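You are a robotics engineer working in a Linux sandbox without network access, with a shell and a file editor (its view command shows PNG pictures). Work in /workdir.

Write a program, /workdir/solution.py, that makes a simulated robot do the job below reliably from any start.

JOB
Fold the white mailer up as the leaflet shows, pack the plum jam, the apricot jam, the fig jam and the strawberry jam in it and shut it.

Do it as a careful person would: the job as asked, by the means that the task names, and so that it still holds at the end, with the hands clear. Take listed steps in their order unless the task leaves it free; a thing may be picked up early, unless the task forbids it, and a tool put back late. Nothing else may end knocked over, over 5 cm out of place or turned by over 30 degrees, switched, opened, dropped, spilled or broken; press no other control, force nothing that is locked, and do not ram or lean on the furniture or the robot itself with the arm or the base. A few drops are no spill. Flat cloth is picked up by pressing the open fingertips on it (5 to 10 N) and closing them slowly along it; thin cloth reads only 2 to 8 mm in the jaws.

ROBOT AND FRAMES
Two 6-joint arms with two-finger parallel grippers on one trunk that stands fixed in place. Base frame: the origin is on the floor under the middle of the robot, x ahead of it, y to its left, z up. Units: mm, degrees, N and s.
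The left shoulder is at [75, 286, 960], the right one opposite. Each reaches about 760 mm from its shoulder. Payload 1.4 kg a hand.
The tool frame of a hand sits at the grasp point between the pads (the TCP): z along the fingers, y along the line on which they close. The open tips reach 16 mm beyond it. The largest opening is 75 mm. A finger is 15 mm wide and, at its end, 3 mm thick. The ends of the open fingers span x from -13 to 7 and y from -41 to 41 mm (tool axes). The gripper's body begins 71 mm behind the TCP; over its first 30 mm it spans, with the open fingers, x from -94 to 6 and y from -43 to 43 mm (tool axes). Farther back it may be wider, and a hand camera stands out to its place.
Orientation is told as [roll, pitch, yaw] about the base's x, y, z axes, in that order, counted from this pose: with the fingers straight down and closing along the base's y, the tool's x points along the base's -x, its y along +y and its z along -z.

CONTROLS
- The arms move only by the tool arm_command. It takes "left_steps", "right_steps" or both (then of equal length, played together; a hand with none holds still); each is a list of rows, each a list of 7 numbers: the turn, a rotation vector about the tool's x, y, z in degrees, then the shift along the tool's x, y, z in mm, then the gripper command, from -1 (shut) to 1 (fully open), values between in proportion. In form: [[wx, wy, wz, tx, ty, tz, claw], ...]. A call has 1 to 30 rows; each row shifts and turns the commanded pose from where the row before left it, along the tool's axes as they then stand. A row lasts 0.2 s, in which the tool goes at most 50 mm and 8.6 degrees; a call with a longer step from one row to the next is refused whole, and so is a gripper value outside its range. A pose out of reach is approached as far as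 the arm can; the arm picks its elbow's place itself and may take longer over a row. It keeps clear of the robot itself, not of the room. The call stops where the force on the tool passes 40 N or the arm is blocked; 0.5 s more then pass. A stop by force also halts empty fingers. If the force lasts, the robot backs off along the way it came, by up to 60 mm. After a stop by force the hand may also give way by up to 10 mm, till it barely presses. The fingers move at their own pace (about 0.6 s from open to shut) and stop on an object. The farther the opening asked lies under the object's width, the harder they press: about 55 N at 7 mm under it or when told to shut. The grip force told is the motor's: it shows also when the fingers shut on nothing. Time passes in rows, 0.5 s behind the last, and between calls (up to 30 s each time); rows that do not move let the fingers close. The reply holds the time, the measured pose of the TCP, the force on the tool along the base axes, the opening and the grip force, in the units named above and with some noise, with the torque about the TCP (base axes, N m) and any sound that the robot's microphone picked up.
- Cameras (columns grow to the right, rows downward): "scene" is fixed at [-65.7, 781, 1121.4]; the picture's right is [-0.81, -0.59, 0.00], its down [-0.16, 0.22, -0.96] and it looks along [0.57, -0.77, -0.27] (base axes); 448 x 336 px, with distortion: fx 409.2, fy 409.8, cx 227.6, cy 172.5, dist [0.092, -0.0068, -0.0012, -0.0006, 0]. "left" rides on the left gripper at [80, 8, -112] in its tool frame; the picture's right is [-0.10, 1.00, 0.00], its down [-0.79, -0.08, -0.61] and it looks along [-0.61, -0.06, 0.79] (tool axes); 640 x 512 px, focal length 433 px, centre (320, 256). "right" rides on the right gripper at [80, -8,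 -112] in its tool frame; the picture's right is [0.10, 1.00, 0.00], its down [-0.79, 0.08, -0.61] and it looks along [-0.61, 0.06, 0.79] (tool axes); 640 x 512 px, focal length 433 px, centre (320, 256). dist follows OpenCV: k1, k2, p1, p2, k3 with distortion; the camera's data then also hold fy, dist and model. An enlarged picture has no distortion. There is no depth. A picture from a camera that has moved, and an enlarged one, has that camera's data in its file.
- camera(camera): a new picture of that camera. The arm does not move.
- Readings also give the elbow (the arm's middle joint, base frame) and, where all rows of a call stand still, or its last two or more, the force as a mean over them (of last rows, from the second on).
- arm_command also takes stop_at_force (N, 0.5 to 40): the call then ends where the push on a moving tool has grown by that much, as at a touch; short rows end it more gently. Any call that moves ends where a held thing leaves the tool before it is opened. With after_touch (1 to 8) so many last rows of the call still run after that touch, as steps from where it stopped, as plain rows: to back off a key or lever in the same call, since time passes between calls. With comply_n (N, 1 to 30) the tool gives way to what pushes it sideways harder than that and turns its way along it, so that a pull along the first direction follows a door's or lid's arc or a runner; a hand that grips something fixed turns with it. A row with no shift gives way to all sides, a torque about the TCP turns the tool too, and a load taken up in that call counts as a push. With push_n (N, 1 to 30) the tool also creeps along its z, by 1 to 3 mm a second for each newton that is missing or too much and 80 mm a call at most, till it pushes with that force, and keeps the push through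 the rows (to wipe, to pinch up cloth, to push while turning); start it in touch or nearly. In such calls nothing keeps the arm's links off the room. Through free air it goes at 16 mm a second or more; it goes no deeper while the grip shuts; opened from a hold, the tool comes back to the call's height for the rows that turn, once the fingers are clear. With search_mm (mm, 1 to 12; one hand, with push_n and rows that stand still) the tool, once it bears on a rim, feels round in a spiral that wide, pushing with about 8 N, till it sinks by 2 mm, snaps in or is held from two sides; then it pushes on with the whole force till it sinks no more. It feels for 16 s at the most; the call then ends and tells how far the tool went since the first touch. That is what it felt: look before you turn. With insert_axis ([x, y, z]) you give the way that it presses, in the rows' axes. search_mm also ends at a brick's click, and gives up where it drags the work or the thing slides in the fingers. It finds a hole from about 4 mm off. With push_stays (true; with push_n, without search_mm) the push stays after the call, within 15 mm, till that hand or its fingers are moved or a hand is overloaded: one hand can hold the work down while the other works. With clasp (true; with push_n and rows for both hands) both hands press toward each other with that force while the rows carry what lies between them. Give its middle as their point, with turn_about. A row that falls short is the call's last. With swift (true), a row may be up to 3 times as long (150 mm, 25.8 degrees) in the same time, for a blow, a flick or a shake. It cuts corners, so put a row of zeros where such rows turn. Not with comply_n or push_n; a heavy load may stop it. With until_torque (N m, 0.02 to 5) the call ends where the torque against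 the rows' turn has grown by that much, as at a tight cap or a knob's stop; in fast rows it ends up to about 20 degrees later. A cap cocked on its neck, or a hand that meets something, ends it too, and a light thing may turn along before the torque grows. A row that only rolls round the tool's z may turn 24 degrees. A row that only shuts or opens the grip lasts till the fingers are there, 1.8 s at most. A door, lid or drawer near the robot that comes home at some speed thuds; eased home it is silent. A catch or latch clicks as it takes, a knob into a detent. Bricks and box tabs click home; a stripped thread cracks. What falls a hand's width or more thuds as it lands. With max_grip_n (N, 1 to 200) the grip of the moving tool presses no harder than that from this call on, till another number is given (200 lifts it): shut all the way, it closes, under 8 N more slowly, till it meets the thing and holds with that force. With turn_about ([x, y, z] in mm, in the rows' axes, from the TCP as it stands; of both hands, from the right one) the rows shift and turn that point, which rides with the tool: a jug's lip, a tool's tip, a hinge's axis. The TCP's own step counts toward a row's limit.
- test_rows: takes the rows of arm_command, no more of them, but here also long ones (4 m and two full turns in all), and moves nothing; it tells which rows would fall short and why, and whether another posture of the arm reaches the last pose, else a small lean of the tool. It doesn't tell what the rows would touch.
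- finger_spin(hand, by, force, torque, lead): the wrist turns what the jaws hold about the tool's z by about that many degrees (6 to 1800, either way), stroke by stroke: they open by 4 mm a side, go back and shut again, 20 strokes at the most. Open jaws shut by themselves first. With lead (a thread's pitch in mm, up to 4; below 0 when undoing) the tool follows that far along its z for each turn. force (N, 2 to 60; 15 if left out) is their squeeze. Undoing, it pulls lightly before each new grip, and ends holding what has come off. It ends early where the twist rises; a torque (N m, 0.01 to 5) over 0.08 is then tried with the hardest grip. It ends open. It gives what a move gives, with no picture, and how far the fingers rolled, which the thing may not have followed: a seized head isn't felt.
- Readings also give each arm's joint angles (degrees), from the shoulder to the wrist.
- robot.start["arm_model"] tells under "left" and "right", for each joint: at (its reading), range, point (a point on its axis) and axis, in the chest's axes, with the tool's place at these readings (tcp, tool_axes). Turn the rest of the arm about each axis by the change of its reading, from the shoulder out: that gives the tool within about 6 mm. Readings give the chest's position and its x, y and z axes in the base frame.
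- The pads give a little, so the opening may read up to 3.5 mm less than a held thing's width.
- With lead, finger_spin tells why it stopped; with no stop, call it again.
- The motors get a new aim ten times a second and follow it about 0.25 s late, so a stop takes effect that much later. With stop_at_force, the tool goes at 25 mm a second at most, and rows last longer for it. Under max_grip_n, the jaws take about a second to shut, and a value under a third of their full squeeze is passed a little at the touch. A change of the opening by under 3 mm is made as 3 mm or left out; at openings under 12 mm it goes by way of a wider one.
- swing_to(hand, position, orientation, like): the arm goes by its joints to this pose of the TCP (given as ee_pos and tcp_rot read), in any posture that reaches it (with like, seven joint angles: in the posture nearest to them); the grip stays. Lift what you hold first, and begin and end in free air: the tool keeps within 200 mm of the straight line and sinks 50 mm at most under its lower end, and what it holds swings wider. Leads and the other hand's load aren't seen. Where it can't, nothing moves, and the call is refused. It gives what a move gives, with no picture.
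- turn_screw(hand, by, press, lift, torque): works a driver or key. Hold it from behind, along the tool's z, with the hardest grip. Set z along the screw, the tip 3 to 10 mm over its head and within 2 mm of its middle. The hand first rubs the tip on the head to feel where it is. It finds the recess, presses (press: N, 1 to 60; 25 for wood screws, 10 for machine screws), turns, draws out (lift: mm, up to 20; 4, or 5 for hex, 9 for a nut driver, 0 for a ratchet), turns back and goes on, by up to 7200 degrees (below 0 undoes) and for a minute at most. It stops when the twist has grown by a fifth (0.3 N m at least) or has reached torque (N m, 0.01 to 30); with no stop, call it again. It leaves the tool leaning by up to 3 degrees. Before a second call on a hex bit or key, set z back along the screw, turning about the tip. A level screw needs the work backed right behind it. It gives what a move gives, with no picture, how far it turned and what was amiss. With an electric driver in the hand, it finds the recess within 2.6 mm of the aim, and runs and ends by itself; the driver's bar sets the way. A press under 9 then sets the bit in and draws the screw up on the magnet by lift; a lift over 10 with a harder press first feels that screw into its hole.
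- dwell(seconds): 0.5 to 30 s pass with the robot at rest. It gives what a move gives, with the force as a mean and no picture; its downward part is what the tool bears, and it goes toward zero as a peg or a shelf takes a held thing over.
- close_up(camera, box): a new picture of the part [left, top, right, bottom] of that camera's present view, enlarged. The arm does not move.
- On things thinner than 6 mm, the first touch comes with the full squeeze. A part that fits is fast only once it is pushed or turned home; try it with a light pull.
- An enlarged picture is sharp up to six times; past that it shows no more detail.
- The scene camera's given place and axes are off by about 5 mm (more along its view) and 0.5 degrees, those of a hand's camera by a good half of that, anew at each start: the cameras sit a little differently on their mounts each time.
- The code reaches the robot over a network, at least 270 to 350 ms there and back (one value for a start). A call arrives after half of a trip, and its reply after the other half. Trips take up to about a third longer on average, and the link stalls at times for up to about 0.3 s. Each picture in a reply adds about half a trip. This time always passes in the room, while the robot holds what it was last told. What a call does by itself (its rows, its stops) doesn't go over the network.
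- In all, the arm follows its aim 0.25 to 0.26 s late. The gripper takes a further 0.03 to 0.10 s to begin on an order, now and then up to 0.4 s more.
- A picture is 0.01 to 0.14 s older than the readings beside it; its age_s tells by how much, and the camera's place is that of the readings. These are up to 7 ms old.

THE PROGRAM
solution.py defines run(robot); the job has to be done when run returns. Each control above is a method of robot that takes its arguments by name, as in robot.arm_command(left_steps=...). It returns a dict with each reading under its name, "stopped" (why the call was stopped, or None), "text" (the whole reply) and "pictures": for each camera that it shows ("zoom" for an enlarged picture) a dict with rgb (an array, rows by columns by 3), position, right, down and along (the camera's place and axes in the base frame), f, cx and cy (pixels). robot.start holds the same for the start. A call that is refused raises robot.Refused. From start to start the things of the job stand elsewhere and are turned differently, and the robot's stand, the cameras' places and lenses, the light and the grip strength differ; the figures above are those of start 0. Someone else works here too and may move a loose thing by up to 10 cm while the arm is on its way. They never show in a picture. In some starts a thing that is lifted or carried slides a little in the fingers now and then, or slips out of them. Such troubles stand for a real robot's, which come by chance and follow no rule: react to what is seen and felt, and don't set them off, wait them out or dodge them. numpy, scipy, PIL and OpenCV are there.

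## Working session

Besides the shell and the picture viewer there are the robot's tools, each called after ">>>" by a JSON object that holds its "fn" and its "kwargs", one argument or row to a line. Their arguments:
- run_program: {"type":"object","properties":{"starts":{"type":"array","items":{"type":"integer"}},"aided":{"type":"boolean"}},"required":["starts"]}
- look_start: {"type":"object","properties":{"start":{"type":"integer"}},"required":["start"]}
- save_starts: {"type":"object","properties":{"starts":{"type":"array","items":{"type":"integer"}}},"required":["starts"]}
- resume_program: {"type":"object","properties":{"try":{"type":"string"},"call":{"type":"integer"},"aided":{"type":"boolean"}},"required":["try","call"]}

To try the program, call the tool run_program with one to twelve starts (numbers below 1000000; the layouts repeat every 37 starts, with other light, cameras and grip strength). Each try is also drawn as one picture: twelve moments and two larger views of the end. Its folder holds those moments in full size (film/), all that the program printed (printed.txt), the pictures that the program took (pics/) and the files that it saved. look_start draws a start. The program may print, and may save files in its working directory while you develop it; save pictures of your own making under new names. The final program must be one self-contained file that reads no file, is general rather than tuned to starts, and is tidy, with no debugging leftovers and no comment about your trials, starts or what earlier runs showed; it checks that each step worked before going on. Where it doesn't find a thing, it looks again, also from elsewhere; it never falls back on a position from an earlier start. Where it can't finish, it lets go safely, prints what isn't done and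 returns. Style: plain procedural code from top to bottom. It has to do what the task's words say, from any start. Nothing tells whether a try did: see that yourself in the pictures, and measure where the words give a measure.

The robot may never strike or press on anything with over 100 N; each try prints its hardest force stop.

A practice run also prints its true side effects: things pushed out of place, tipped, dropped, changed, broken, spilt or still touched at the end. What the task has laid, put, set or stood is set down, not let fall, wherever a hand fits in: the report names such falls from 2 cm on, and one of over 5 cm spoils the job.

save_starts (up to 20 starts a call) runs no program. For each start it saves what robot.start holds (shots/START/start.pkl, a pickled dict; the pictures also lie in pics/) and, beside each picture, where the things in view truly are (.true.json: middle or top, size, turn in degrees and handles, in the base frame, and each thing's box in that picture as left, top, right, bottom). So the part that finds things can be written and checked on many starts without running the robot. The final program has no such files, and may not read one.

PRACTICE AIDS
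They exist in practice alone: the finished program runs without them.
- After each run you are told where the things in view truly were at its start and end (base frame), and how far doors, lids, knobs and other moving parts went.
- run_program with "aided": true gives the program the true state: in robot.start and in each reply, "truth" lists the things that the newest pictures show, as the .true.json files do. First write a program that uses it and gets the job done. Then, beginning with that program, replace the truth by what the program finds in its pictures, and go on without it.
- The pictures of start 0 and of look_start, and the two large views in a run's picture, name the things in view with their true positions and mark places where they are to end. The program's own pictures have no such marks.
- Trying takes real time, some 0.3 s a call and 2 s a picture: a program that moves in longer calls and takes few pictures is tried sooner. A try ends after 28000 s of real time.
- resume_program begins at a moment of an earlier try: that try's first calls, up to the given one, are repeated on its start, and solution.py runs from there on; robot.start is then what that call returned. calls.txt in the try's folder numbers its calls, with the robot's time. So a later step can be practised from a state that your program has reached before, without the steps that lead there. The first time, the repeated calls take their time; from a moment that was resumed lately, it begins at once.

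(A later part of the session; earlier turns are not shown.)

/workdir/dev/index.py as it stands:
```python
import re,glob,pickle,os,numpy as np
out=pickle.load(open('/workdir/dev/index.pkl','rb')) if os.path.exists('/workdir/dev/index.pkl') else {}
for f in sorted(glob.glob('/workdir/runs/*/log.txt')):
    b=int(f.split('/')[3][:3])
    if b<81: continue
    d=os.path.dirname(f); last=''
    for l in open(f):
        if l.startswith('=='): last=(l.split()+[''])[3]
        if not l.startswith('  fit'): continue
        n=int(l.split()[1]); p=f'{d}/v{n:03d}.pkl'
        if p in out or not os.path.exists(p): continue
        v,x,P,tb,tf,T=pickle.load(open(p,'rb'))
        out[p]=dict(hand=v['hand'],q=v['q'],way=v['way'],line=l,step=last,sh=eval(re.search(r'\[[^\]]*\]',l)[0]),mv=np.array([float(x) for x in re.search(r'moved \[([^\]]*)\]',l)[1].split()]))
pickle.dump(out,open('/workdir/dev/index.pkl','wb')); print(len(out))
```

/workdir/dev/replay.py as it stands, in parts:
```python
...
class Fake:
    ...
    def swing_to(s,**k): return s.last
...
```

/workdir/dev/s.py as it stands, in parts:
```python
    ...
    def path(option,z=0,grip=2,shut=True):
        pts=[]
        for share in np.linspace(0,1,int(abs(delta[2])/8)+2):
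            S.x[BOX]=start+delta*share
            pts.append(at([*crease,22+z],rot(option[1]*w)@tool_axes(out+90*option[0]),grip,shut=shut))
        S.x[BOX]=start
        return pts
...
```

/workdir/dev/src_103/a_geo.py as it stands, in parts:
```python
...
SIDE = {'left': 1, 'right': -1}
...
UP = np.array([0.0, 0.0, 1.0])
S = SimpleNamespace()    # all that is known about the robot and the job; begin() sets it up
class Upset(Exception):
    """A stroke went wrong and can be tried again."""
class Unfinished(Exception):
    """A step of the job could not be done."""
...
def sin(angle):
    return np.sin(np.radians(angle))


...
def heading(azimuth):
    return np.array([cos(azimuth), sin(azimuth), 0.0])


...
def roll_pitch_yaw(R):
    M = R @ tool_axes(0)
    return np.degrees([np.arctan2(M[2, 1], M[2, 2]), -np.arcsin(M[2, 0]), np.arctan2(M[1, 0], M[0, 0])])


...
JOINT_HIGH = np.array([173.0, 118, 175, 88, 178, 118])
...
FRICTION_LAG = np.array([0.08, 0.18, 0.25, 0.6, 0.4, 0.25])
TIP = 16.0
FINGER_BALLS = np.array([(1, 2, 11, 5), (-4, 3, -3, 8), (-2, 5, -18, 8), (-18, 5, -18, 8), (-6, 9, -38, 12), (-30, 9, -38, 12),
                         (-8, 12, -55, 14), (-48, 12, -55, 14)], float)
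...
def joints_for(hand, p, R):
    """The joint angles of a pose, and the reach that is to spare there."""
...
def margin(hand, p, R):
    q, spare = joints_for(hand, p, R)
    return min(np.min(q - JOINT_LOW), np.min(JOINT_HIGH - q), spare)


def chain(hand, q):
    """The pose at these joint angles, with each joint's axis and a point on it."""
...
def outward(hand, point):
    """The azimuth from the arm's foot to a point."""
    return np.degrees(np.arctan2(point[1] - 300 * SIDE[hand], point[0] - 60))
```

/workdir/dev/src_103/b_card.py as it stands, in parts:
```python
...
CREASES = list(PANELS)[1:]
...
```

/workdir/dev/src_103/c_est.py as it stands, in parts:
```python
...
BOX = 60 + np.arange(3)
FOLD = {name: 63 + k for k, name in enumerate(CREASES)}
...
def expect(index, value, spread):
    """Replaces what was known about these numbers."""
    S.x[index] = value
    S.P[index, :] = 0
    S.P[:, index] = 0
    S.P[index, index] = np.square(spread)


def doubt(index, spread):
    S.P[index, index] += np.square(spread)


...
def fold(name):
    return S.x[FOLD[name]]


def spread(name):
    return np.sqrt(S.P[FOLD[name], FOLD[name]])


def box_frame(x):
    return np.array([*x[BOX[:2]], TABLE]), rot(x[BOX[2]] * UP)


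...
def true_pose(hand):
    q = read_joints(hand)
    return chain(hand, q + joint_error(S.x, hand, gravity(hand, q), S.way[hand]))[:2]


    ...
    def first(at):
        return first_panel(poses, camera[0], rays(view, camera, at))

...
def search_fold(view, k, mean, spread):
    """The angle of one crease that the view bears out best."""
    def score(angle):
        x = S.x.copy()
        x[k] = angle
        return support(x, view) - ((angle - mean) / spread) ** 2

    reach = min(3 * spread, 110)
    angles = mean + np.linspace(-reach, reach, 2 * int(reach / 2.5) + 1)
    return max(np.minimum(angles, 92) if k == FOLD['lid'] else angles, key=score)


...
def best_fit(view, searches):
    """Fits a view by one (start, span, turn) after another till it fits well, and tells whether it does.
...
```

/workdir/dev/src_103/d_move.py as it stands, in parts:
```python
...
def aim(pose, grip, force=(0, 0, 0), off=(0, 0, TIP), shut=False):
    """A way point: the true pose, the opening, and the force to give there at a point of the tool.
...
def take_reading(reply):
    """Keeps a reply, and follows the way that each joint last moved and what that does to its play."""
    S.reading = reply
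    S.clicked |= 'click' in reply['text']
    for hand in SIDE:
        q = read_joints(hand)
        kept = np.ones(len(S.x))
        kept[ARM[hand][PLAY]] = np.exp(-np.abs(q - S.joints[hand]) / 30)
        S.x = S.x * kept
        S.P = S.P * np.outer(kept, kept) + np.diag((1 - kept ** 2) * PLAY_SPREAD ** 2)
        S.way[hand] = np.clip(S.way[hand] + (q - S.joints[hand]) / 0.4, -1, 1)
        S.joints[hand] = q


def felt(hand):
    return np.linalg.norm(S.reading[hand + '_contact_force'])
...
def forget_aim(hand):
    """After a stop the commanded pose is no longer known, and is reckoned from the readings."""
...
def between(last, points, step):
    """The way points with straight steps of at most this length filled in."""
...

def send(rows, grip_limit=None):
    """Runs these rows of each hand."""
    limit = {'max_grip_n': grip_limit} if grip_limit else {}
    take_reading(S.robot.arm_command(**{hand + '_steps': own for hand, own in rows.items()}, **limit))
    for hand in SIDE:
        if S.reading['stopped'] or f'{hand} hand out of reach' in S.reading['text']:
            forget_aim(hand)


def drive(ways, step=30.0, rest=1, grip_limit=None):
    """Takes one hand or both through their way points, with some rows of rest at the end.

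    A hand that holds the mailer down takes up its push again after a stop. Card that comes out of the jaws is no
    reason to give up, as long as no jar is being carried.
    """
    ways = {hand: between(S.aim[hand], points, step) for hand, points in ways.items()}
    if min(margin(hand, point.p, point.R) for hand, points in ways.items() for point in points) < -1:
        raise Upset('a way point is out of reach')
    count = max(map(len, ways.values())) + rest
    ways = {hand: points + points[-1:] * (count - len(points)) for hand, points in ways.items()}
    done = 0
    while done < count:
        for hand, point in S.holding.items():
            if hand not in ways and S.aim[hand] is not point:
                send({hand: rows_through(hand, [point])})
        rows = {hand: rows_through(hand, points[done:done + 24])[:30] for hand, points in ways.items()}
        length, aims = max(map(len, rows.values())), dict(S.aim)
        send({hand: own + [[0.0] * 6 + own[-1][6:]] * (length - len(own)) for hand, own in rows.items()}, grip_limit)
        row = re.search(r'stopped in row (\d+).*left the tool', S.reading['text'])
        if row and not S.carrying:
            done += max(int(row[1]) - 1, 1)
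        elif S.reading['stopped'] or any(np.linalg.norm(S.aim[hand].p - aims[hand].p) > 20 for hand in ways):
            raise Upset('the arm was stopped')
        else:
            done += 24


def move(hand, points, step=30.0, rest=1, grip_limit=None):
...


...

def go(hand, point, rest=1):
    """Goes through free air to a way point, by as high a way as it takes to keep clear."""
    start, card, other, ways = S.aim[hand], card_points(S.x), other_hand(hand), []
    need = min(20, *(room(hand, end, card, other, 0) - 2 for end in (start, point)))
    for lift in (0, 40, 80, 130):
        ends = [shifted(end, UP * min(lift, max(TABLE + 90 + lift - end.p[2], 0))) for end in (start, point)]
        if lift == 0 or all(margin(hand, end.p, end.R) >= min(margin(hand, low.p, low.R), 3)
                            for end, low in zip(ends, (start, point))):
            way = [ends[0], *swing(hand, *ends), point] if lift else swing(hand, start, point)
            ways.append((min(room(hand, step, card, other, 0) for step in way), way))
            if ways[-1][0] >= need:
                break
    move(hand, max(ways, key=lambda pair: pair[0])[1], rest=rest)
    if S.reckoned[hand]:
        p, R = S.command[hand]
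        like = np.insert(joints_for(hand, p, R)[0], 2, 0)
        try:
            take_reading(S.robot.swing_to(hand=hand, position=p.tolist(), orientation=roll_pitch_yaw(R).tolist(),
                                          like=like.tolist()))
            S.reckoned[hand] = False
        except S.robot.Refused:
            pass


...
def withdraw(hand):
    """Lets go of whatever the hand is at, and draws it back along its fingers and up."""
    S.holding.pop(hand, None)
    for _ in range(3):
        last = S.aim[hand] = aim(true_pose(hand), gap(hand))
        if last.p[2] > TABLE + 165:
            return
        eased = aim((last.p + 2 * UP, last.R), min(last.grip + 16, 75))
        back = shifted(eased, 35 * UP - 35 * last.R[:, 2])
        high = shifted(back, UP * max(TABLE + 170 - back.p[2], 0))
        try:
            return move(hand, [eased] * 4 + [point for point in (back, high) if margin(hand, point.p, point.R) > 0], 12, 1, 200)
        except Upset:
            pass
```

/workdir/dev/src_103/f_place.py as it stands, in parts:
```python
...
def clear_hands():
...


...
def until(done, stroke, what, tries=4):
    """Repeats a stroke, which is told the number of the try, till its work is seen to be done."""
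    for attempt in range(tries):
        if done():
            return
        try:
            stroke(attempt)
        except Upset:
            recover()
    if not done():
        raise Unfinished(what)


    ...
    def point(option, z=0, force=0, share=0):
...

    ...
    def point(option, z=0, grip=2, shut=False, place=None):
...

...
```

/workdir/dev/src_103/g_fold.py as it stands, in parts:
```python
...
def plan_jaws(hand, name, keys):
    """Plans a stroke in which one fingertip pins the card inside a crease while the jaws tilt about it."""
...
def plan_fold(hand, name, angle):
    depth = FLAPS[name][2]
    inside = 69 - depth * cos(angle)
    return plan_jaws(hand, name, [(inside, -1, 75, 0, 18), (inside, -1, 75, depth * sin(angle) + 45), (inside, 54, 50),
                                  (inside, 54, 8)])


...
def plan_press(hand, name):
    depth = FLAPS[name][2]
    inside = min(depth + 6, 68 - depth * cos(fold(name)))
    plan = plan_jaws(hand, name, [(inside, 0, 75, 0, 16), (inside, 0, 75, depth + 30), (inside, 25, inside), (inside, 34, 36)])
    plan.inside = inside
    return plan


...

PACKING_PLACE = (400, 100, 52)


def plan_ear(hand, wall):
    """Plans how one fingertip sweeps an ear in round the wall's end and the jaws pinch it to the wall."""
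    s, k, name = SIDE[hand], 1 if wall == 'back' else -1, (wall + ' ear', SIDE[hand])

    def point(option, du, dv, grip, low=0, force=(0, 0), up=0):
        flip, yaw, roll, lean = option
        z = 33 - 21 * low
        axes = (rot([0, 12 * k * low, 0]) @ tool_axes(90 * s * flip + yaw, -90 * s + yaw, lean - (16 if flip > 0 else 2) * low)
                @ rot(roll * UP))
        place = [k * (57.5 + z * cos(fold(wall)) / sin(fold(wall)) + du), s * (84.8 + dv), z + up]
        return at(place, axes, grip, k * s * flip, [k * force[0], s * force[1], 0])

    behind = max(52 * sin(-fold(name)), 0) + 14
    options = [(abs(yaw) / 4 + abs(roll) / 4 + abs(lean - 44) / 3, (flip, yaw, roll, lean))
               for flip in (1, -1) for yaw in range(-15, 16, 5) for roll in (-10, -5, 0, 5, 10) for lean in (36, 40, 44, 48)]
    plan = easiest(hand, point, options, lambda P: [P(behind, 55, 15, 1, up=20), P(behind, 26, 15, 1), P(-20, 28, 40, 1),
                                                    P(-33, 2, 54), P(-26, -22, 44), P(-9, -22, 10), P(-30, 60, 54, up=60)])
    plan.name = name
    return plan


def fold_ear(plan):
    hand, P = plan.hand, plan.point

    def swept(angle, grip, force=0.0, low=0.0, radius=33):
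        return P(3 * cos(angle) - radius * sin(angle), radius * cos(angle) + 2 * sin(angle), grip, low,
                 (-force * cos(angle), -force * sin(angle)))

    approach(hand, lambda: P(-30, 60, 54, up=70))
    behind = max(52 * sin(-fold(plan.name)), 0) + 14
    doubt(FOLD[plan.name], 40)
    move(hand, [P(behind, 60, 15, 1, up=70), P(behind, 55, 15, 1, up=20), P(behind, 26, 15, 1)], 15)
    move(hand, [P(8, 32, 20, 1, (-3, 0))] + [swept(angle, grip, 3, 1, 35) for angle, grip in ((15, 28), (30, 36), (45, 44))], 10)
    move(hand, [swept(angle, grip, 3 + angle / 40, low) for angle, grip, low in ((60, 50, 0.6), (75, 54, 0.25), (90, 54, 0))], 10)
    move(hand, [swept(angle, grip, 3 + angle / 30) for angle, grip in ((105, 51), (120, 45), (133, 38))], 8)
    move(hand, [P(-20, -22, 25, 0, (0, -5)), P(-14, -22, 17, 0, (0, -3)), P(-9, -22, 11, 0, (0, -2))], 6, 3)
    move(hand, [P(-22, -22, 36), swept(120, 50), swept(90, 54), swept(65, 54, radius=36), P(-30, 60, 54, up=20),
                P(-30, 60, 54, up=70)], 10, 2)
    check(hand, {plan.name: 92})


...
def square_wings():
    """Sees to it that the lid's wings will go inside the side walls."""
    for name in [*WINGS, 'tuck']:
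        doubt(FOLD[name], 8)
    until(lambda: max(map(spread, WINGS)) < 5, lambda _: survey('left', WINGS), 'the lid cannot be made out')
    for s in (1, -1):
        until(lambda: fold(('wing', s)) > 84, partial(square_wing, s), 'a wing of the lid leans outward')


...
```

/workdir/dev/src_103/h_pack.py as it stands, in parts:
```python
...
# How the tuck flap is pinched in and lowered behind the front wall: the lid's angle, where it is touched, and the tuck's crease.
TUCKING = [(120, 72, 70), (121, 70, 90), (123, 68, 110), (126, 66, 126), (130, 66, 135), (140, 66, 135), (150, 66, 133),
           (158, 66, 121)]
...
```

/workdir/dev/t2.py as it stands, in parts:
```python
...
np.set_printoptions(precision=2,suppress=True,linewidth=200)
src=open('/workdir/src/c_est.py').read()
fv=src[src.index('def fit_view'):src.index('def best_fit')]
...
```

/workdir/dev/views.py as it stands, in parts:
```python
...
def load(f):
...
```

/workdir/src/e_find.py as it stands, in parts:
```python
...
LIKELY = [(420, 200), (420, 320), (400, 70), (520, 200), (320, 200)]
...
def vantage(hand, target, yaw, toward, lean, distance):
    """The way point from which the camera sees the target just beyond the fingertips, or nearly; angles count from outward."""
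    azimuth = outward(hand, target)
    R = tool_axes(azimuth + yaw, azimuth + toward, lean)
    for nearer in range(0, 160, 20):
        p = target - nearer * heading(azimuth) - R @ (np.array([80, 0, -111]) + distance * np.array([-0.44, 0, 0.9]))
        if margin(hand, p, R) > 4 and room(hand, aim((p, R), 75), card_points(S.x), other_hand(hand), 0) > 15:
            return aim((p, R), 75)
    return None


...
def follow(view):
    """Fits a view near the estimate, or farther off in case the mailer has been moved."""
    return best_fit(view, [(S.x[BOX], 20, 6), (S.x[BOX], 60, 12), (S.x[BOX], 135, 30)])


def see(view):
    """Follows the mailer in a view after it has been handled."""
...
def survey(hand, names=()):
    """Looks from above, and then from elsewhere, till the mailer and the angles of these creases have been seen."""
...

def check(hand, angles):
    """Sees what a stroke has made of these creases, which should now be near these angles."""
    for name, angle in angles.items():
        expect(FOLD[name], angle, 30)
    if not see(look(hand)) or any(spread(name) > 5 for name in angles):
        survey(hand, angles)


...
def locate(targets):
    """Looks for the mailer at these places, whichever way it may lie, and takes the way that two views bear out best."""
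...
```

```bash
cd /workdir; cat runs/*/log.txt | grep -A1 "^== .*fold_ear" | grep -o "[fb]e[LR]=-[0-9]*" | sed 's/[LR]//' | sort | uniq -c | sort -k2 | awk '{printf "%s:%s ",$2,$1}'; echo
python3 - <<'E'
import re
def sub(f,a,b):
    s=open(f).read(); assert s.count(a)==1,(f,a,s.count(a)); open(f,'w').write(s.replace(a,b))
sub('src/c_est.py','''    reach = min(3 * spread, 110)
    angles = mean + np.linspace(-reach, reach, 2 * int(reach / 2.5) + 1)
    return max(np.minimum(angles, 92) if k == FOLD['lid'] else angles, key=score)''',
'''    angles = mean + np.linspace(-3 * spread, 3 * spread, 2 * int(1.2 * spread) + 1)
    return max(np.unique(np.clip(angles, -85, 92 if k == FOLD['lid'] else 115)), key=score)''')
sub('src/e_find.py','''def check(hand, angles):
    """Sees what a stroke has made of these creases, which should now be near these angles."""
    for name, angle in angles.items():
        expect(FOLD[name], angle, 30)''','''def check(hand, angles, give_or_take=30):
    """Sees what a stroke has made of these creases, which should now be near these angles."""
    for name, angle in angles.items():
        expect(FOLD[name], angle, give_or_take)''')
E
cat > dev/eartest.py <<'E'
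import sys,re; sys.path.insert(0,'/workdir/dev')
from views import *
from multiprocessing import Pool
I=pickle.load(open('/workdir/dev/index.pkl','rb'))
mean,sp=float(sys.argv[1]),float(sys.argv[2])
def one(f):
    v,tb,tf,T=load(f); S.locked=set(); s=SIDE[v.hand]; out=[]
    x,P=S.x.copy(),S.P.copy()
    ears=[(w+' ear',s) for w in('front','back')]
    unsure=[e for e in ears if abs(spread(e)-30)<.1]
    if not unsure:
        p,R=chain(v.hand,v.q)[:2]; u=((p-box_frame(S.x)[0])@box_frame(S.x)[1])
        if u[2]>150: return []
        unsure=[ears[int(u[0]>0)]]
    e=unsure[0]
    if e not in tf: return []
    expect(FOLD[e],mean,sp); r=see(v)
    return [(f,e,r,fold(e),spread(e),tf[e],v.q[2])]
fs=[f for f,d in I.items() if d['step']=='fold_ear' and int(f.split('/')[3][:3])>=int(sys.argv[3])]
with Pool(2) as p: R=sum(p.map(one,fs),[])
import collections; C=collections.Counter()
for f,e,r,a,s,t,q in R:
    k=('in' if t>84 else 'out', 'doubt' if s>5 or not r else 'in' if a>84 else 'out'); C[k]+=1
    if k[1]!='doubt' and (k[0]!=k[1] or abs(a-t)>12): print(f[14:],e,round(a),round(s),t)
print(C)
E
python3 dev/index.py; time python3 dev/eartest.py 80 50 96
```

```text
be=-30:1 be=-32:6 be=-33:2 be=-34:12 be=-35:25 be=-36:29 be=-37:59 be=-38:62 be=-39:20 be=-40:8 be=-41:1 fe=-23:1 fe=-24:4 fe=-25:6 fe=-26:4 fe=-27:8 fe=-28:4 fe=-29:4 fe=-30:6 fe=-31:12 fe=-32:33 fe=-33:38 fe=-34:51 fe=-35:40 fe=-36:12 
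4520
102_start190/v332.pkl ('back ear', 1) 97 1 172.0
102_start194/v357.pkl ('back ear', 1) 102 1 172.0
104_start231/v351.pkl ('back ear', 1) 97 1 171.3
Counter({('out', 'out'): 53, ('in', 'in'): 39, ('in', 'doubt'): 12, ('out', 'doubt'): 2})
real	1m27.458s
user	2m48.312s
sys	0m3.432s
```

```bash
cd /workdir; (python3 dev/eartest.py 80 50 81 > /tmp/eartest.txt 2>&1 &) ; sleep 8
python3 - <<'E'
def sub(f,a,b):
    s=open(f).read(); assert s.count(a)==1,(f,a,s.count(a)); open(f,'w').write(s.replace(a,b))
# ears
sub('src/g_fold.py','''PACKING_PLACE = (400, 100, 52)
''','''PACKING_PLACE = (400, 100, 52)
BEHIND = 47    # how far outside its wall a fingertip has to be to get behind an ear that is bent back
''')
sub('src/g_fold.py','''    behind = max(52 * sin(-fold(name)), 0) + 14
    options''','''    options''')
sub('src/g_fold.py','[P(behind, 55, 15, 1, up=20), P(behind, 26, 15, 1), P(-20, 28, 40, 1),','[P(BEHIND, 55, 15, 1, up=20), P(BEHIND, 26, 15, 1), P(-20, 28, 40, 1),')
sub('src/g_fold.py','''    behind = max(52 * sin(-fold(plan.name)), 0) + 14
    doubt(FOLD[plan.name], 40)
    move(hand, [P(behind, 60, 15, 1, up=70), P(behind, 55, 15, 1, up=20), P(behind, 26, 15, 1)], 15)''','''    expect(FOLD[plan.name], 30, 50)
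    move(hand, [P(BEHIND, 60, 15, 1, up=70), P(BEHIND, 55, 15, 1, up=20), P(BEHIND, 26, 15, 1)], 15)''')
sub('src/g_fold.py','check(hand, {plan.name: 92})','check(hand, {plan.name: 80}, 50)')
E
grep -h "^== .*fold_ear" runs/09[5-9]*/log.txt runs/10*/log.txt | awk '{print $6}' | sort -n | uniq -c | tr '\n' ' '; echo
for s in lift_flap fold_flap press_flap hold_down grip_wall roll_over; do echo -n "$s: "; grep -h "^== .* $s" runs/09[5-9]*/log.txt runs/10*/log.txt | awk '{print $6}' | sort -n | uniq -c | awk '{printf "%s:%s ",$2,$1}'; echo; done; cat dev/dry.py
```

```text
      1 5       2 11      12 12      10 13      28 14 
lift_flap: 11:2 12:23 13:13 14:66 
fold_flap: 2:1 11:1 12:13 13:10 14:30 
press_flap: 12:6 13:19 14:2 
hold_down: 13:16 14:24 
grip_wall: 13:14 
roll_over: 1:1 8:1 12:2 13:3 14:20 
"""dry run on the layouts against a fake robot that goes where it is told"""
import sys,os,time,numpy as np
sys.path.insert(0,'/workdir/dev')
from layouts import L
from scipy.spatial.transform import Rotation as Ro
src=open('/workdir/solution.py').read(); os.chdir('/tmp'); exec(src)
LOG=open('/dev/null','w') if not os.environ.get('V') else sys.stdout
st=checkpoint=lambda *a,**k: None
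class Fake:
    Refused=KeyError
    def __init__(s):
        s.start=dict(text='',pictures=dict(scene={}),left_ee_pos=[266,68,984],right_ee_pos=[238,-486,983])
        for h in SIDE: s.start.update({h+'_tcp_rot':[0,0,0],h+'_finger_gap':75,h+'_contact_force':[0,0,0],h+'_ft_torque':[0,0,0],h+'_finger_force':8})
        s.t=0
    def arm_command(s,**k):
        s.t+=1.1+.2*max([len(v) for v in k.values() if isinstance(v,list)]+[0])
        r=dict(s.start,stopped=None,text='click',clock=s.t)
        for h in SIDE:
            a=S.aim[h]; r[h+'_ee_pos']=a.p; r[h+'_tcp_rot']=Ro.from_matrix(a.R@tool_axes(0)).as_euler('xyz',degrees=True); r[h+'_finger_gap']=a.grip
        return r
    swing_to=arm_command
look=lambda h: None
def see(v):
    for n,k in FOLD.items(): expect(k,fold(n),0)
    return True
lids_in=lambda v,m,*a,**k: [np.array(m[:2],float)]
lid_near=lambda v,p: p.copy()
def find_jars():
    if S.pushed:
        az=(np.degrees(np.arctan2(S.tray[1][1,0],S.tray[1][0,0]))+75)%90-75; S.jars=[j+30*heading(az)[:2] for j in S.jars]; OUT.append(f'PUSH{az:.0f}')
def look_round():
    l=L[K]; S.x[BOX]=l['box']; c=card_points(S.x)[:,0]; S.edge=EDGE.get(K,c.min()+float(os.environ.get('E',30))); S.far=max(c.max()+25,S.edge+445); S.jars=list(l['jars'].values()); find_tray()
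EDGE={0: 236, 1: 186, 2: 286, 3: 286, 4: 336, 5: 286, 6: 286, 7: 236, 8: 336, 9: 286, 10: 236, 11: 286, 12: 186, 13: 336, 14: 186, 15: 236, 16: 336, 17: 336, 18: 186, 19: 236, 20: 336, 21: 336, 22: 336, 23: 286, 24: 236, 25: 236, 26: 236, 27: 336, 28: 336, 29: 286, 30: 336, 31: 336, 32: 336, 33: 286, 34: 286, 35: 286, 36: 286}
OUT=[]
def note(n):
    def f(*a,**k):
        p=[x for x in a if isinstance(x,SimpleNamespace)]
        if n in('drag','slide'): OUT.append('>'+'s'*(n=='slide')+','.join(f'{v:.0f}' for v in a[0]))
        elif n=='recover': OUT.append('RECOVER')
        elif p and p[0].score<5: OUT.append(f"{n[:6]}{p[0].hand[0]}{nm(a[1]) if len(a)>1 else ''}:{p[0].score:.0f}")
    return f
check_lid=lambda: None
for n in 'slide drag lift_flap fold_flap press_flap hold_down grip_wall fold_ear roll_over recover'.split(): _wrap(n,note(n))
_wrap('plan_jar',None,lambda r,*a: r.score<5 and OUT.append(f'jar:{r.score:.0f}'))
_wrap('shut_lid',lambda *a: OUT.append(f'lid:{plan_lid().score:.0f}'),lambda *a: expect(FOLD['lid'],90,0))
def _dr(ways,step=30,*a,**k):
    W={h:between(S.aim[h],p,step) for h,p in ways.items()}
    for h,P in W.items():
        o=OTHER[h]
        for i,p in enumerate(P[::2]):
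            b=bulks(h,[p]); ob=bulks(o,[W[o][min(2*i,len(W[o])-1)] if o in W else S.aim[o]])
            d=(cdist(b[:,:3],ob[:,:3])-b[:,3:]-ob[:,3]).min(); t=(to_things(b[:,:3])-b[:,3]).min()
            if d<34 or t<-3:
                OUT.append(f"[{[f.name for f in traceback.extract_stack() if f.name not in('g','<lambda>','_dr','move','stroke')][-1]} {h[0]} {'hands' if d<34 else 'thing'}]") if True else 0; break
_wrap('drive',_dr)
for K in map(int,sys.argv[1:] if __name__=='__main__' else []):
    OUT.clear(); t=time.time(); f=Fake(); run(f)
    print(K,f'e{S.edge:.0f} f{S.far:.0f} t{f.t:.0f} cpu{time.time()-t:.0f}',*[o for i,o in enumerate(OUT) if i==0 or o!=OUT[i-1] or o[0]=='>'],flush=True)
```

```bash
cd /workdir; grep -h "UPSET" runs/09*/log.txt runs/10*/log.txt | sed 's/.*UPSET [0-9]* //' | sed "s/ in \[.*'\([a-z_]*\)', '\([a-z_]*\)', '\([a-z_]*\)'\]/ \1 \2 \3/" | sort | uniq -c | sort -rn | head -30; grep -l "out of reach" runs/09*/log.txt runs/10*/log.txt; ls -d runs/09*/log.txt runs/10*/log.txt | wc -l; cat dev/j.py dev/r.py | head -80; cat dev/mk.sh
```

```text
      8 the jar is no longer there pack until pack_jar
      8 a way point is out of reach go move drive
      5 the arm was stopped press_wall move drive
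      4 the jaws missed the jar pack until pack_jar
      4 the arm was stopped pack_jar move drive
      2 the mailer has been moved placed_for drag approach
      2 the arm was stopped raise_back_wall move drive
      2 the arm was stopped go move drive
      2 the arm was stopped fold_ear move drive
      1 the arm was stopped run move drive
      1 the arm was stopped press_flap move drive
      1 the arm was stopped lift_flap move drive
      1 the arm was stopped job move drive
      1 the arm was stopped fold_flap move drive
      1 the arm was stopped carry move drive
      1 a way point is out of reach run move drive
runs/093_start159/log.txt
runs/093_start168/log.txt
runs/093_start169/log.txt
runs/097_start160/log.txt
runs/097_start168/log.txt
runs/102_start185/log.txt
runs/102_start196/log.txt
runs/102_start206/log.txt
43
BATCHES=['093','097']
def job():
    S.fetching=np.zeros(2); S.free=SEATS[S.packed:]
    if fold('back')<20:
        S.jars=[]
        for k in range(6):
            views=find_jars()
            if len(S.jars)>=4: break
            try: stand_up(find_fallen_jar(views))
            except Upset: clear_hands()
    else:
        pack(); shut()
    clear_hands()

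import glob as _g
def auto_resume(robot):
    for f in sorted(_g.glob('/workdir/runs/*/cp_*.pkl'),reverse=True):
        if not f.split('/')[3][:3] in BATCHES: continue
        n=int(f.split('cp_')[1][:-4]) if f.split('cp_')[1][:-4].isdigit() else -1
        a,b=pickle.load(open(f,'rb')); r=a['reading']
        if abs(r.get('clock',0)-robot.start['clock'])<3 and all(np.allclose(r[h+'_ee_pos'],robot.start[h+'_ee_pos'],atol=1.0) for h in SIDE):
            vars(S).update(a); vars(D).update(b); S.robot=Spy(robot); say('resumed',f); return
    raise SystemExit('no checkpoint')
def run(robot):
    auto_resume(robot)
    try: job()
    except Exception: say('   !! ERROR',traceback.format_exc()[-600:])
    say('== end',D.n,S.reading.get('clock'),tstate())
#!/bin/bash
cd /workdir; cat src/[a-y]_*.py dev/h.py "$@" > solution.py; python3 -m py_compile solution.py
```

```bash
cd /workdir; for r in 102_start185 102_start196 102_start206 097_start160; do echo "-- $r"; grep -B4 -A3 "out of reach" runs/$r/log.txt | cut -c1-190 | head -12; done
```

```text
-- 102_start185
  . 359  l [26. 84. 26.] F [-0.  1.  2.] g 12.6 6 oL=90 feL=90 tL=69 beL=90 iL=106 B[406. 184.   3.]
  . 360 jaws l [26. 84. 27.] F [-1. -0.  2.] g 10.0 7 oL=90 feL=90 tL=69 beL=90 iL=110 B[407. 184.   3.]
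   !! 361 heard: click, click
  . 361  l [30. 85. 20.] F [-7. -0. 14.] g 9.2 4 oL=90 feL=90 tL=81 beL=90 iL=99 B[408. 183.   3.]
   !! 362 left hand out of reach, approached as far as the arm can: row 1 (row 1: the arm can't take that pose from this posture; short by 0.0 mm and 3.0 degree
  . 362 jaws l [31. 83. 22.] F [-1. -0.  0.] g 14.4 0 oL=90 feL=90 tL=81 beL=90 iL=98 B[408. 183.   3.]
  . 363  l [28. 85. 15.] F [-15.   1.  35.] g 14.4 0 oL=90 feL=90 tL=90 beL=90 iL=90 B[408. 183.   2.]
  . 364  l [-11.  74.  76.] F [ 0.  1. -2.] g 36.6 0 oL=90 feL=90 tL=90 beL=90 iL=90 B[408. 183.   2.]
-- 102_start196
  . 339  l [27. 83. 27.] F [-0.  0.  2.] g 13.9 0 feL=90 oL=90 tL=71 iL=104 beL=90 B[392. 144.  10.]
  . 340 jaws l [28. 84. 28.] F [ 0. -0.  1.] g 9.1 7 feL=90 oL=90 tL=70 iL=110 beL=90 B[392. 144.  10.]
   !! 341 heard: click, click
  . 341  l [33. 85. 22.] F [-3. -1. 10.] g 9.3 8 feL=90 oL=90 tL=81 iL=100 beL=90 B[393. 145.   9.]
   !! 342 left hand out of reach, approached as far as the arm can: row 1 (row 1: the arm can't take that pose from this posture; short by 0.0 mm and 3.0 degree
  . 342 jaws l [34. 84. 23.] F [ 0. -0.  0.] g 14.2 0 feL=90 oL=90 tL=80 iL=99 beL=90 B[394. 145.   9.]
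  . 343  l [28. 85. 16.] F [-5.  1. 23.] g 14.4 1 feL=90 oL=90 tL=89 iL=92 beL=90 B[393. 144.   8.]
  . 344  l [26. 85. 17.] F [ 7.  0. 19.] g 14.2 0 feL=90 oL=90 tL=89 iL=91 beL=90 B[394. 144.   9.]
-- 102_start206
  fit 335 l [0.86]  moved [ 2.  1. -1.] off [10.  4.  0.] feL=94~1/91
== 335 t941 fold_ear l 12 [1, 10, 0, 44] [392. 217.   4.]
  . 336  l [ 56. 151. 103.] F [-2. -1.  0.] g 54.0 0 wL=70 beL=-37 iL=18 B[382. 213.   4.]
  fit 337 l [0.84]  moved [-4. -1. -1.] off [14.  6. -0.]
   !! 338 left hand out of reach, approached as far as the arm can: row 5 (row 5: joint 4 at its end (1 is at the shoulder); short by 5.0 mm and 2.0 degrees)
   !! UPSET 338 the arm was stopped in ['close_side', 'fold_ear', 'move', 'drive']
== 338 t948 recover [396. 219.   4.]
   !! 339 left hand out of reach, approached as far as the arm can: row 1 (row 1: joint 4 at its end (1 is at the shoulder); short by 6.0 mm and 2.0 degrees)
  . 339  l [ 99. 142.  81.] F [ 3.  1. -0.] g 30.9 0 wL=70 beL=-37 wR=94 B[382. 213.   4.]
  fit 346 l [0.55, 0.56, 0.57]  moved [13. 24.  0.] off [12.  3. -1.] lid=-80~2/-71WRONG beL=-39~1/-37 wL=70~2/90WRONG
== 346 t972 close_side left 1 [379. 191.  -1.]
-- 097_start160
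  . 66  r [ 203. -461.   27.] F [ 1. -0.  1.] g 62.0 0  B[330. 122. -12.]
  . 67  r [ 203. -461.   26.] F [-1.  1. -0.] g 43.6 31  B[330. 122. -12.]
  . 68  r [ 206. -460.  109.] F [-1.  0. -1.] g 43.6 30  B[330. 122. -12.]
  . 70  r [  16. -403.   95.] F [ 2.  1. -1.] g 43.6 30  B[330. 122. -12.]
   !! 71 right hand out of reach, approached as far as the arm can: row 2 (row 2: the arm would meet the robot's body; short by 5.0 mm and 0.0 degrees)
   !! UPSET 71 the arm was stopped in ['_run_module_as_main', '_run_code', '<module>', 'run', 'move', 'drive']
  . 74  r [ 214. -338.   92.] F [-1. -0.  1.] g 74.9 0  B[330. 122. -12.]
  . 77  r [ 217. -343.   20.] F [-1.  1.  1.] g 61.7 0  B[330. 122. -12.]
--
  . 108  r [ 115. -272.   65.] F [-0.  0.  0.] g 73.3 0  B[330. 122. -12.]
  . 110  r [ 115. -276.   63.] F [ 2.  1. -0.] g 73.3 0  B[330. 122. -12.]
  . 113  r [ 113. -271.   63.] F [-1.  1. -1.] g 73.3 0  B[330. 122. -12.]
```

```bash
cd /workdir; grep -h "lid seen at" runs/09*/log.txt runs/10*/log.txt | cut -c1-80 | sed 's/ B\[.*//' | sort | uniq -c; ls runs/103_start227 runs/103_start227/film; tail -25 runs/103_start227/calls.txt; cat /tmp/eartest.txt
```

```text
      1   lid seen at 37.0 wL=88 lid=36 tuck=55 wR=90
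      1   lid seen at 37.0 wL=88 lid=36 tuck=57 wR=90
      1   lid seen at 37.0 wL=88 lid=36 tuck=58 wR=90
      1   lid seen at 40.0 wL=88 lid=38 tuck=58 wR=90
      1   lid seen at 86.0 wL=89 lid=85 tuck=94 wR=89
      1   lid seen at 89.0 wL=89 lid=88 tuck=92
      1   lid seen at 92.0 lid=91 tuck=88 wL=89
      4   lid seen at 92.0 lid=91 wL=89 tuck=88
      1   lid seen at 92.0 lid=91 wL=90 tuck=88
      1   lid seen at 92.0 lid=92 tuck=88 wL=90
      1   lid seen at 92.0 lid=92 wL=89 tuck=88
      1   lid seen at 92.0 wL=89 lid=91 tuck=88
      5   lid seen at 93.0 lid=92 wL=89 tuck=88
      1   lid seen at 93.0 lid=92 wL=90 tuck=88
      1   lid seen at 93.0 wL=89 lid=91 tuck=88
      3   lid seen at 93.0 wL=89 lid=92 tuck=88
      1   lid seen at 93.0 wL=90 lid=92 tuck=88
      1   lid seen at 93.0 wR=90 wL=89 lid=92 tuck=88
runs/103_start227:
calls.txt
film
film.png
pics
printed.txt
solution.py

runs/103_start227/film:
00_0s.png
01_48s.png
02_101s.png
03_157s.png
04_232s.png
05_329s.png
06_409s.png
07_574s.png
08_797s.png
09_984s.png
10_1151s.png
11_1287s.png
454 1219.3 s arm_command
455 1221.9 s arm_command
456 1222.2 s camera
457 1224.7 s arm_command
458 1225.0 s camera
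459 1231.5 s arm_command
460 1233.7 s arm_command
461 1237.2 s arm_command
462 1237.5 s camera
463 1240.7 s arm_command
464 1243.6 s arm_command
465 1247.7 s arm_command
466 1252.0 s arm_command
467 1255.4 s arm_command
468 1257.7 s arm_command
469 1259.8 s arm_command
470 1261.8 s arm_command
471 1266.3 s arm_command
472 1269.4 s arm_command
473 1269.8 s camera
474 1275.6 s arm_command
475 1276.0 s camera
476 1283.7 s arm_command
477 1286.2 s arm_command
478 1286.5 s camera
```

```bash
cd /workdir; python3 -c "
import cv2,glob,numpy as np
fs=sorted(glob.glob('runs/103_start227/pics/*_left.png'),key=lambda f:int(f.split('/')[-1].split('_')[0]))[-3:]
ims=[cv2.imread(f)[:400] for f in fs]+[cv2.resize(cv2.imread('runs/103_start227/film/11_1287s.png'),(640,400))]
cv2.imwrite('pics/m.png',np.vstack([np.hstack(ims[:2]),np.hstack(ims[2:])]))"; grep -h -B14 -A14 "lid seen at 8[69]" runs/09*/log.txt runs/10*/log.txt | cut -c1-150 | grep -v "^  fit" | head -60
```

```text
  . 460  r [-23. -32.  99.] F [-0. -0. -1.] g 54.1 0  B[402.  93.  49.]
  lids 461 [412.  67.] true [414.  57. 796.] [448.  98. 796.] [401. 139. 796.] [366. 103. 796.]
== 461 t1218 shut [402. 105.  51.]
== 461 t1218 shut_lid 0 [402. 105.  51.]
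  . 466  l [122.  21.  95.] F [ 2. -1. -0.] g 74.9 0 wL=89 lid=-81 tuck=67 wR=87 B[394.  80.  48.]
  . 470  l [ -9.  19. 116.] F [-2.  2.  1.] g 32.3 2 wL=89 lid=40 tuck=139 wR=88 B[399.  84.  47.]
  . 471  l [-26.  20.  79.] F [-2.  0.  4.] g 43.9 2 wL=89 lid=68 tuck=130 B[399.  84.  46.]
  . 472  l [-47.  26.  74.] F [ 1. -2.  2.] g 62.0 1 wL=89 lid=76 tuck=101 B[400.  85.  46.]
  . 473  l [-69.  29.  62.] F [ 2. -0.  4.] g 74.9 1 wL=89 lid=88 tuck=91 B[397.  83.  48.]
  . 474  l [-68.  32.  53.] F [-3.  9. 22.] g 74.9 0 wL=89 lid=92 tuck=88 B[397.  83.  48.]
  lid seen at 89.0 wL=89 lid=88 tuck=92 B[397.  83.  48.]
== end 483 1282.0 wL=89 lid=88 tuck=92 B[397.  83.  48.]
--
  . 477  l [-23.  13.  84.] F [ 0. -1.  2.] g 40.3 2 wL=89 lid=66 tuck=121 wR=88 B[415.  91.  49.]
  . 478  l [-45.  25.  74.] F [ 0. -1.  0.] g 61.1 0 wL=89 lid=78 tuck=99 wR=89 B[415.  91.  49.]
  . 479  l [-70.  30.  61.] F [1. 0. 3.] g 74.9 0 wL=89 lid=90 tuck=90 wR=89 B[414.  91.  49.]
  . 480  l [-70.  33.  52.] F [-3.  8. 24.] g 74.9 0 wL=89 lid=92 tuck=88 wR=89 B[414.  91.  49.]
  . 481  l [-71.  28.  60.] F [-0. -0. -1.] g 74.9 0 wL=89 lid=90 tuck=89 wR=89 B[414.  91.  49.]
  . 482  l [-72.  22.  70.] F [ 1. -0. -1.] g 74.9 0 wL=89 lid=85 tuck=94 wR=89 B[414.  91.  49.]
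  . 483  l [-74.  21. 100.] F [-1.  1. -2.] g 74.9 0 wL=89 lid=85 tuck=94 wR=89 B[414.  91.  49.]
  . 484  l [-75.  21. 181.] F [-0.  0. -1.] g 74.9 0 wL=89 lid=85 tuck=94 wR=89 B[414.  91.  49.]
  . 486  l [-20. 114. 194.] F [-1.  1. -1.] g 74.9 0 wL=89 lid=85 tuck=94 wR=89 B[414.  91.  49.]
  . 489  l [-71.  75. 183.] F [ 1. -2.  0.] g 74.9 0 wL=89 lid=85 tuck=94 wR=89 B[414.  91.  49.]
  . 492  l [ 43.  95. 183.] F [-2.  1. -1.] g 74.9 0 wL=89 lid=85 tuck=94 wR=89 B[414.  91.  49.]
  lid seen at 86.0 wL=89 lid=85 tuck=94 wR=89 B[414.  91.  49.]
== end 493 1314.5 wL=89 lid=85 tuck=94 wR=89 B[414.  91.  49.]
```

View /workdir/pics/m.png

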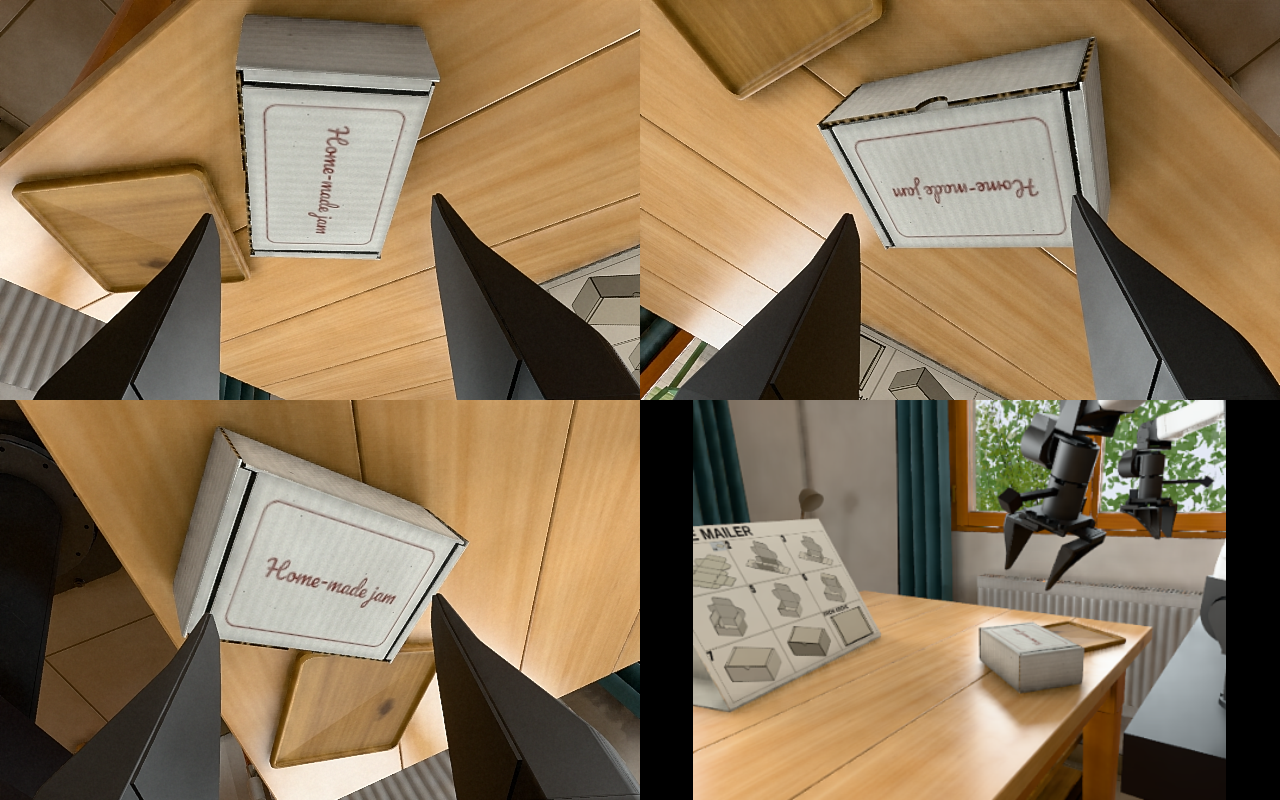

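```bash
cd /workdir; python3 - <<'E'
import re,glob
for f in sorted(glob.glob('runs/*/log.txt')):
    if int(f[5:8])<88: continue
    t=open(f).read()
    for m in re.finditer(r'== \d+ t\d+ shut_lid (\d).*?lid seen at (\S+)([^\n]*)',t,re.S):
        L=[l for l in m[0].split('\n') if l.startswith('  . ')]
        o=[]
        for l in L:
            a=re.search(r'lid=(-?\d+)',l); b=re.search(r'tuck=(\d+)',l); g=re.search(r' g (\S+)',l)
            if a and b and (not o or o[-1]!=f'{a[1]}/{b[1]}'): o.append(f'{a[1]}/{b[1]}')
        print(f[5:17],m[1],m[2],' '.join(o))
E
cat /tmp/eartest.txt
```

```text
089_start111 0 93.0 -79/68 49/125 74/102 90/90 92/88
089_start113 0 92.0 -76/65 48/119 73/102 89/90 92/88
089_start114 0 92.0 -79/69 47/131 72/109 90/89 92/88
089_start115 0 93.0 -77/66 50/123 74/101 90/90 92/88
089_start120 0 92.0 -69/72 49/129 73/108 88/91 92/88
089_start122 0 37.0 -72/77 48/127 73/113 85/58 87/39
089_start122 1 37.0 49/125 72/111 85/60 87/37
089_start122 2 37.0 48/126 72/110 85/60 87/38
089_start122 3 37.0 48/124 70/109 85/60 87/37
089_start125 0 92.0 -78/67 51/119 74/102 91/89 92/88
089_start145 0 93.0 -76/62 50/118 74/101 90/89 92/88
093_start148 0 92.0 -78/65 47/130 74/112 78/99 90/90 92/88
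093_start151 0 92.0 -74/74 41/133 68/124 76/101 90/90 91/88
093_start153 0 93.0 -77/63 46/133 72/116 78/99 90/90 92/88
093_start155 0 92.0 -73/78 48/125 72/111 79/99 89/91 92/88
093_start156 0 92.0 -72/74 46/129 70/112 78/99 88/91 91/88
093_start157 0 93.0 -73/74 48/124 71/104 77/100 88/92 92/88
093_start159 0 37.0 -70/72 50/115 60/104 78/69 86/55 87/35
093_start159 1 37.0 52/115 60/106 80/72 86/56 87/36
093_start159 2 37.0 51/116 59/103 80/74 86/58 87/36
093_start159 3 40.0 52/110 73/90 80/74 86/58 87/35
093_start167 0 93.0 -74/69 48/128 71/111 78/100 89/91 92/88
093_start169 0 92.0 -70/67 48/122 71/105 78/99 88/92 91/88
093_start174 0 89.0 -81/67 40/139 68/130 76/101 88/91 92/88
101_start149 0 93.0 -75/64 50/109 75/101 80/98 90/90 92/88
102_start185 0 92.0 -76/80 46/134 69/125 78/100 90/90 91/88
102_start190 0 93.0 -76/63 49/117 76/100 79/99 90/90 92/88
102_start194 0 93.0 -75/68 49/111 72/102 79/99 89/91 92/88
102_start196 0 93.0 -68/70 48/120 71/102 77/100 87/93 92/88
102_start204 0 92.0 -76/67 48/127 73/110 78/99 89/90 92/88
102_start205 0 93.0 -73/68 50/121 75/107 80/98 90/89 92/88
102_start206 0 93.0 -71/66 47/120 72/106 78/99 88/91 91/88
102_start211 0 93.0 -75/68 48/122 74/107 79/99 89/90 92/88
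102_start212 0 92.0 -72/73 46/116 71/106 78/100 88/92 91/88
102_start216 0 92.0 -70/64 48/114 74/101 80/98 88/92 91/88
104_start227 0 93.0 -74/70 45/124 72/109 77/100 89/90 92/88
104_start232 0 93.0 -72/67 47/122 72/111 79/98 89/91 92/88
```

```bash
cd /workdir; python3 - <<'E'
def sub(f,a,b):
    s=open(f).read(); assert s.count(a)==1,(f,a,s.count(a)); open(f,'w').write(s.replace(a,b))
sub('src/a_geo.py','''TIP = 16.0
''','''SPARE = 5.0    # reach that is never used: a straight elbow may fold the wrong way
TIP = 16.0
''')
sub('src/a_geo.py','np.min(JOINT_HIGH - q), spare)','np.min(JOINT_HIGH - q), spare - SPARE)')
sub('src/d_move.py','''def send(rows, grip_limit=None):''','''def within_reach(hand, point):
    """The way point, drawn in a little toward the shoulder if it would straighten the elbow."""
    q, spare = joints_for(hand, point.p, point.R)
    shoulder, _, wrist = chain(hand, q)[2][1:4]
    p = point.p + np.clip(SPARE - spare, 0, 15) * (shoulder - wrist) / np.linalg.norm(shoulder - wrist)
    if margin(hand, p, point.R) < -1:
        raise Upset('a way point is out of reach')
    return aim((p, point.R), point.grip, point.force, point.off, point.shut)


def send(rows, grip_limit=None):''')
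sub('src/d_move.py','''    ways = {hand: between(S.aim[hand], points, step) for hand, points in ways.items()}
    if min(margin(hand, point.p, point.R) for hand, points in ways.items() for point in points) < -1:
        raise Upset('a way point is out of reach')
''','''    ways = {hand: [within_reach(hand, point) for point in between(S.aim[hand], points, step)] for hand, points in ways.items()}
''')
sub('src/d_move.py','''def go(hand, point, rest=1):''','''def settle(hand, p, R):
    """Has the robot itself take the arm to this pose of its readings, in the usual posture; the command is then known."""
    like = np.insert(joints_for(hand, p, R)[0], 2, 0)
    try:
        take_reading(S.robot.swing_to(hand=hand, position=p.tolist(), orientation=roll_pitch_yaw(R).tolist(), like=like.tolist()))
        S.command[hand], S.reckoned[hand] = (p, R), False
    except S.robot.Refused:
        pass


def go(hand, point, rest=1):''')
sub('src/d_move.py','''        p, R = S.command[hand]
        like = np.insert(joints_for(hand, p, R)[0], 2, 0)
        try:
            take_reading(S.robot.swing_to(hand=hand, position=p.tolist(), orientation=roll_pitch_yaw(R).tolist(),
                                          like=like.tolist()))
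            S.reckoned[hand] = False
        except S.robot.Refused:
            pass
''','''        settle(hand, *S.command[hand])
''')
sub('src/d_move.py','''    """Lets go of whatever the hand is at, and draws it back along its fingers and up."""
    S.holding.pop(hand, None)
    for _ in range(3):
''','''    """Lets go of whatever the hand is at, and draws it back along its fingers and up; a straight elbow is bent first."""
    S.holding.pop(hand, None)
    for _ in range(3):
        if S.reading[hand + '_joint angles'][3] < 20:
            p, R = true_pose(hand)
            settle(hand, p + 90 * UP - 70 * heading(outward(hand, p)), R)
''')
sub('src/e_find.py','''    """Fits a view near the estimate, or farther off in case the mailer has been moved."""
    return best_fit(''','''    """Fits a view near the estimate, or farther off in case the mailer has been moved.

    With the elbow nearly straight the camera's place is too uncertain for that.
    """
    return view.q[2] > 35 and best_fit(''')
sub('src/e_find.py','if margin(hand, p, R) > 4 and room','if margin(hand, p, R) > 6 and room')
sub('src/f_place.py','''    for hand in SIDE:
        try:
            clear_hands()
            return survey(hand, [name for name in CREASES if spread(name) > 20])
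        except Upset:
            pass
    locate([S.x[BOX[:2]], *LIKELY])


def until(done, stroke, what, tries=4):
    """Repeats a stroke, which is told the number of the try, till its work is seen to be done."""''','''    unsure = [name for name in CREASES if spread(name) > 20]
    for search in [partial(survey, hand, unsure) for hand in SIDE] + [lambda: locate([S.x[BOX[:2]], *LIKELY])] * 2:
        try:
            clear_hands()
            return search()
        except Upset:
            pass


def until(done, stroke, what, tries=4, passable=lambda: False):
    """Repeats a stroke, which is told the number of the try, till its work is seen to be done, or in the end passable."""''')
sub('src/f_place.py','''    if not done():
        raise Unfinished(what)''','''    if not done() and not passable():
        raise Unfinished(what)''')
sub('src/g_fold.py','''    return plan_jaws(hand, name, [(inside, -1, 75, 0, 18), (inside, -1, 75, depth * sin(angle) + 45), (inside, 54, 50),
                                  (inside, 54, 8)])''','''    return plan_jaws(hand, name, [(inside, -1, 75, 0, 18), (inside, -1, 75, max(depth * sin(angle) + 45, 85)), (inside, 54, 50),
                                  (inside, 54, 8)])''')
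sub('src/g_fold.py','''[(inside, 0, 75, 0, 16), (inside, 0, 75, depth + 30), (inside, 25, inside), (inside, 34, 36)])''','''[(inside, 0, 75, 0, 16), (inside, 0, 75, depth + 35), (inside, 25, inside), (inside, 40, 33)])''')
sub('src/g_fold.py','''        until(lambda: fold(('wing', s)) > 84, partial(square_wing, s), 'a wing of the lid leans outward')''','''        until(lambda: fold(('wing', s)) > 84, partial(square_wing, s), 'a wing of the lid leans outward', 3,
              lambda: fold(('wing', s)) > 76)''')
sub('src/h_pack.py','''(126, 66, 126), (130, 66, 135), (140, 66, 135), (150, 66, 133),''','''(126, 66, 125), (130, 66, 133), (140, 66, 133), (150, 66, 132),''')
E
cat /tmp/eartest.txt; awk 'length>130{print FILENAME": "FNR}' src/*.py
```

```text
(no output)
```

```bash
cd /workdir; python3 - <<'E'
def sub(f,a,b):
    s=open(f).read(); assert s.count(a)==1,(f,a,s.count(a)); open(f,'w').write(s.replace(a,b))
sub('src/d_move.py','''        S.command[hand], S.reckoned[hand] = (p, R), False
    except S.robot.Refused:
        pass
''','''    except S.robot.Refused:
        return
    S.command[hand], S.reckoned[hand] = (p, R), False
    if S.reading['stopped']:
        forget_aim(hand)
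''')
s=open('dev/dry.py').read()
s=s.replace("h+'_finger_force':8}","h+'_finger_force':8,h+'_joint angles':[0,0,0,90,0,0,0]}")
open('dev/dry.py','w').write(s)
E
while pgrep -f eartest >/dev/null; do sleep 5; done; cat /tmp/eartest.txt
```

```text
081_start42/v342.pkl ('back ear', 1) 95 1 167.6
081_start46/v325.pkl ('back ear', 1) 96 1 170.7
081_start95/v400.pkl ('back ear', 1) 97 1 172.0
089_start120/v343.pkl ('back ear', 1) 98 1 167.2
089_start125/v333.pkl ('back ear', 1) 95 1 168.4
089_start145/v334.pkl ('back ear', 1) 97 1 169.2
093_start153/v367.pkl ('back ear', 1) 96 1 168.7
093_start157/v386.pkl ('back ear', 1) 98 1 172.0
093_start169/v429.pkl ('back ear', 1) 97 1 172.0
102_start190/v332.pkl ('back ear', 1) 97 1 172.0
102_start194/v357.pkl ('back ear', 1) 102 1 172.0
104_start231/v351.pkl ('back ear', 1) 97 1 171.3
Counter({('out', 'out'): 180, ('in', 'in'): 135, ('in', 'doubt'): 42, ('out', 'doubt'): 2})
```

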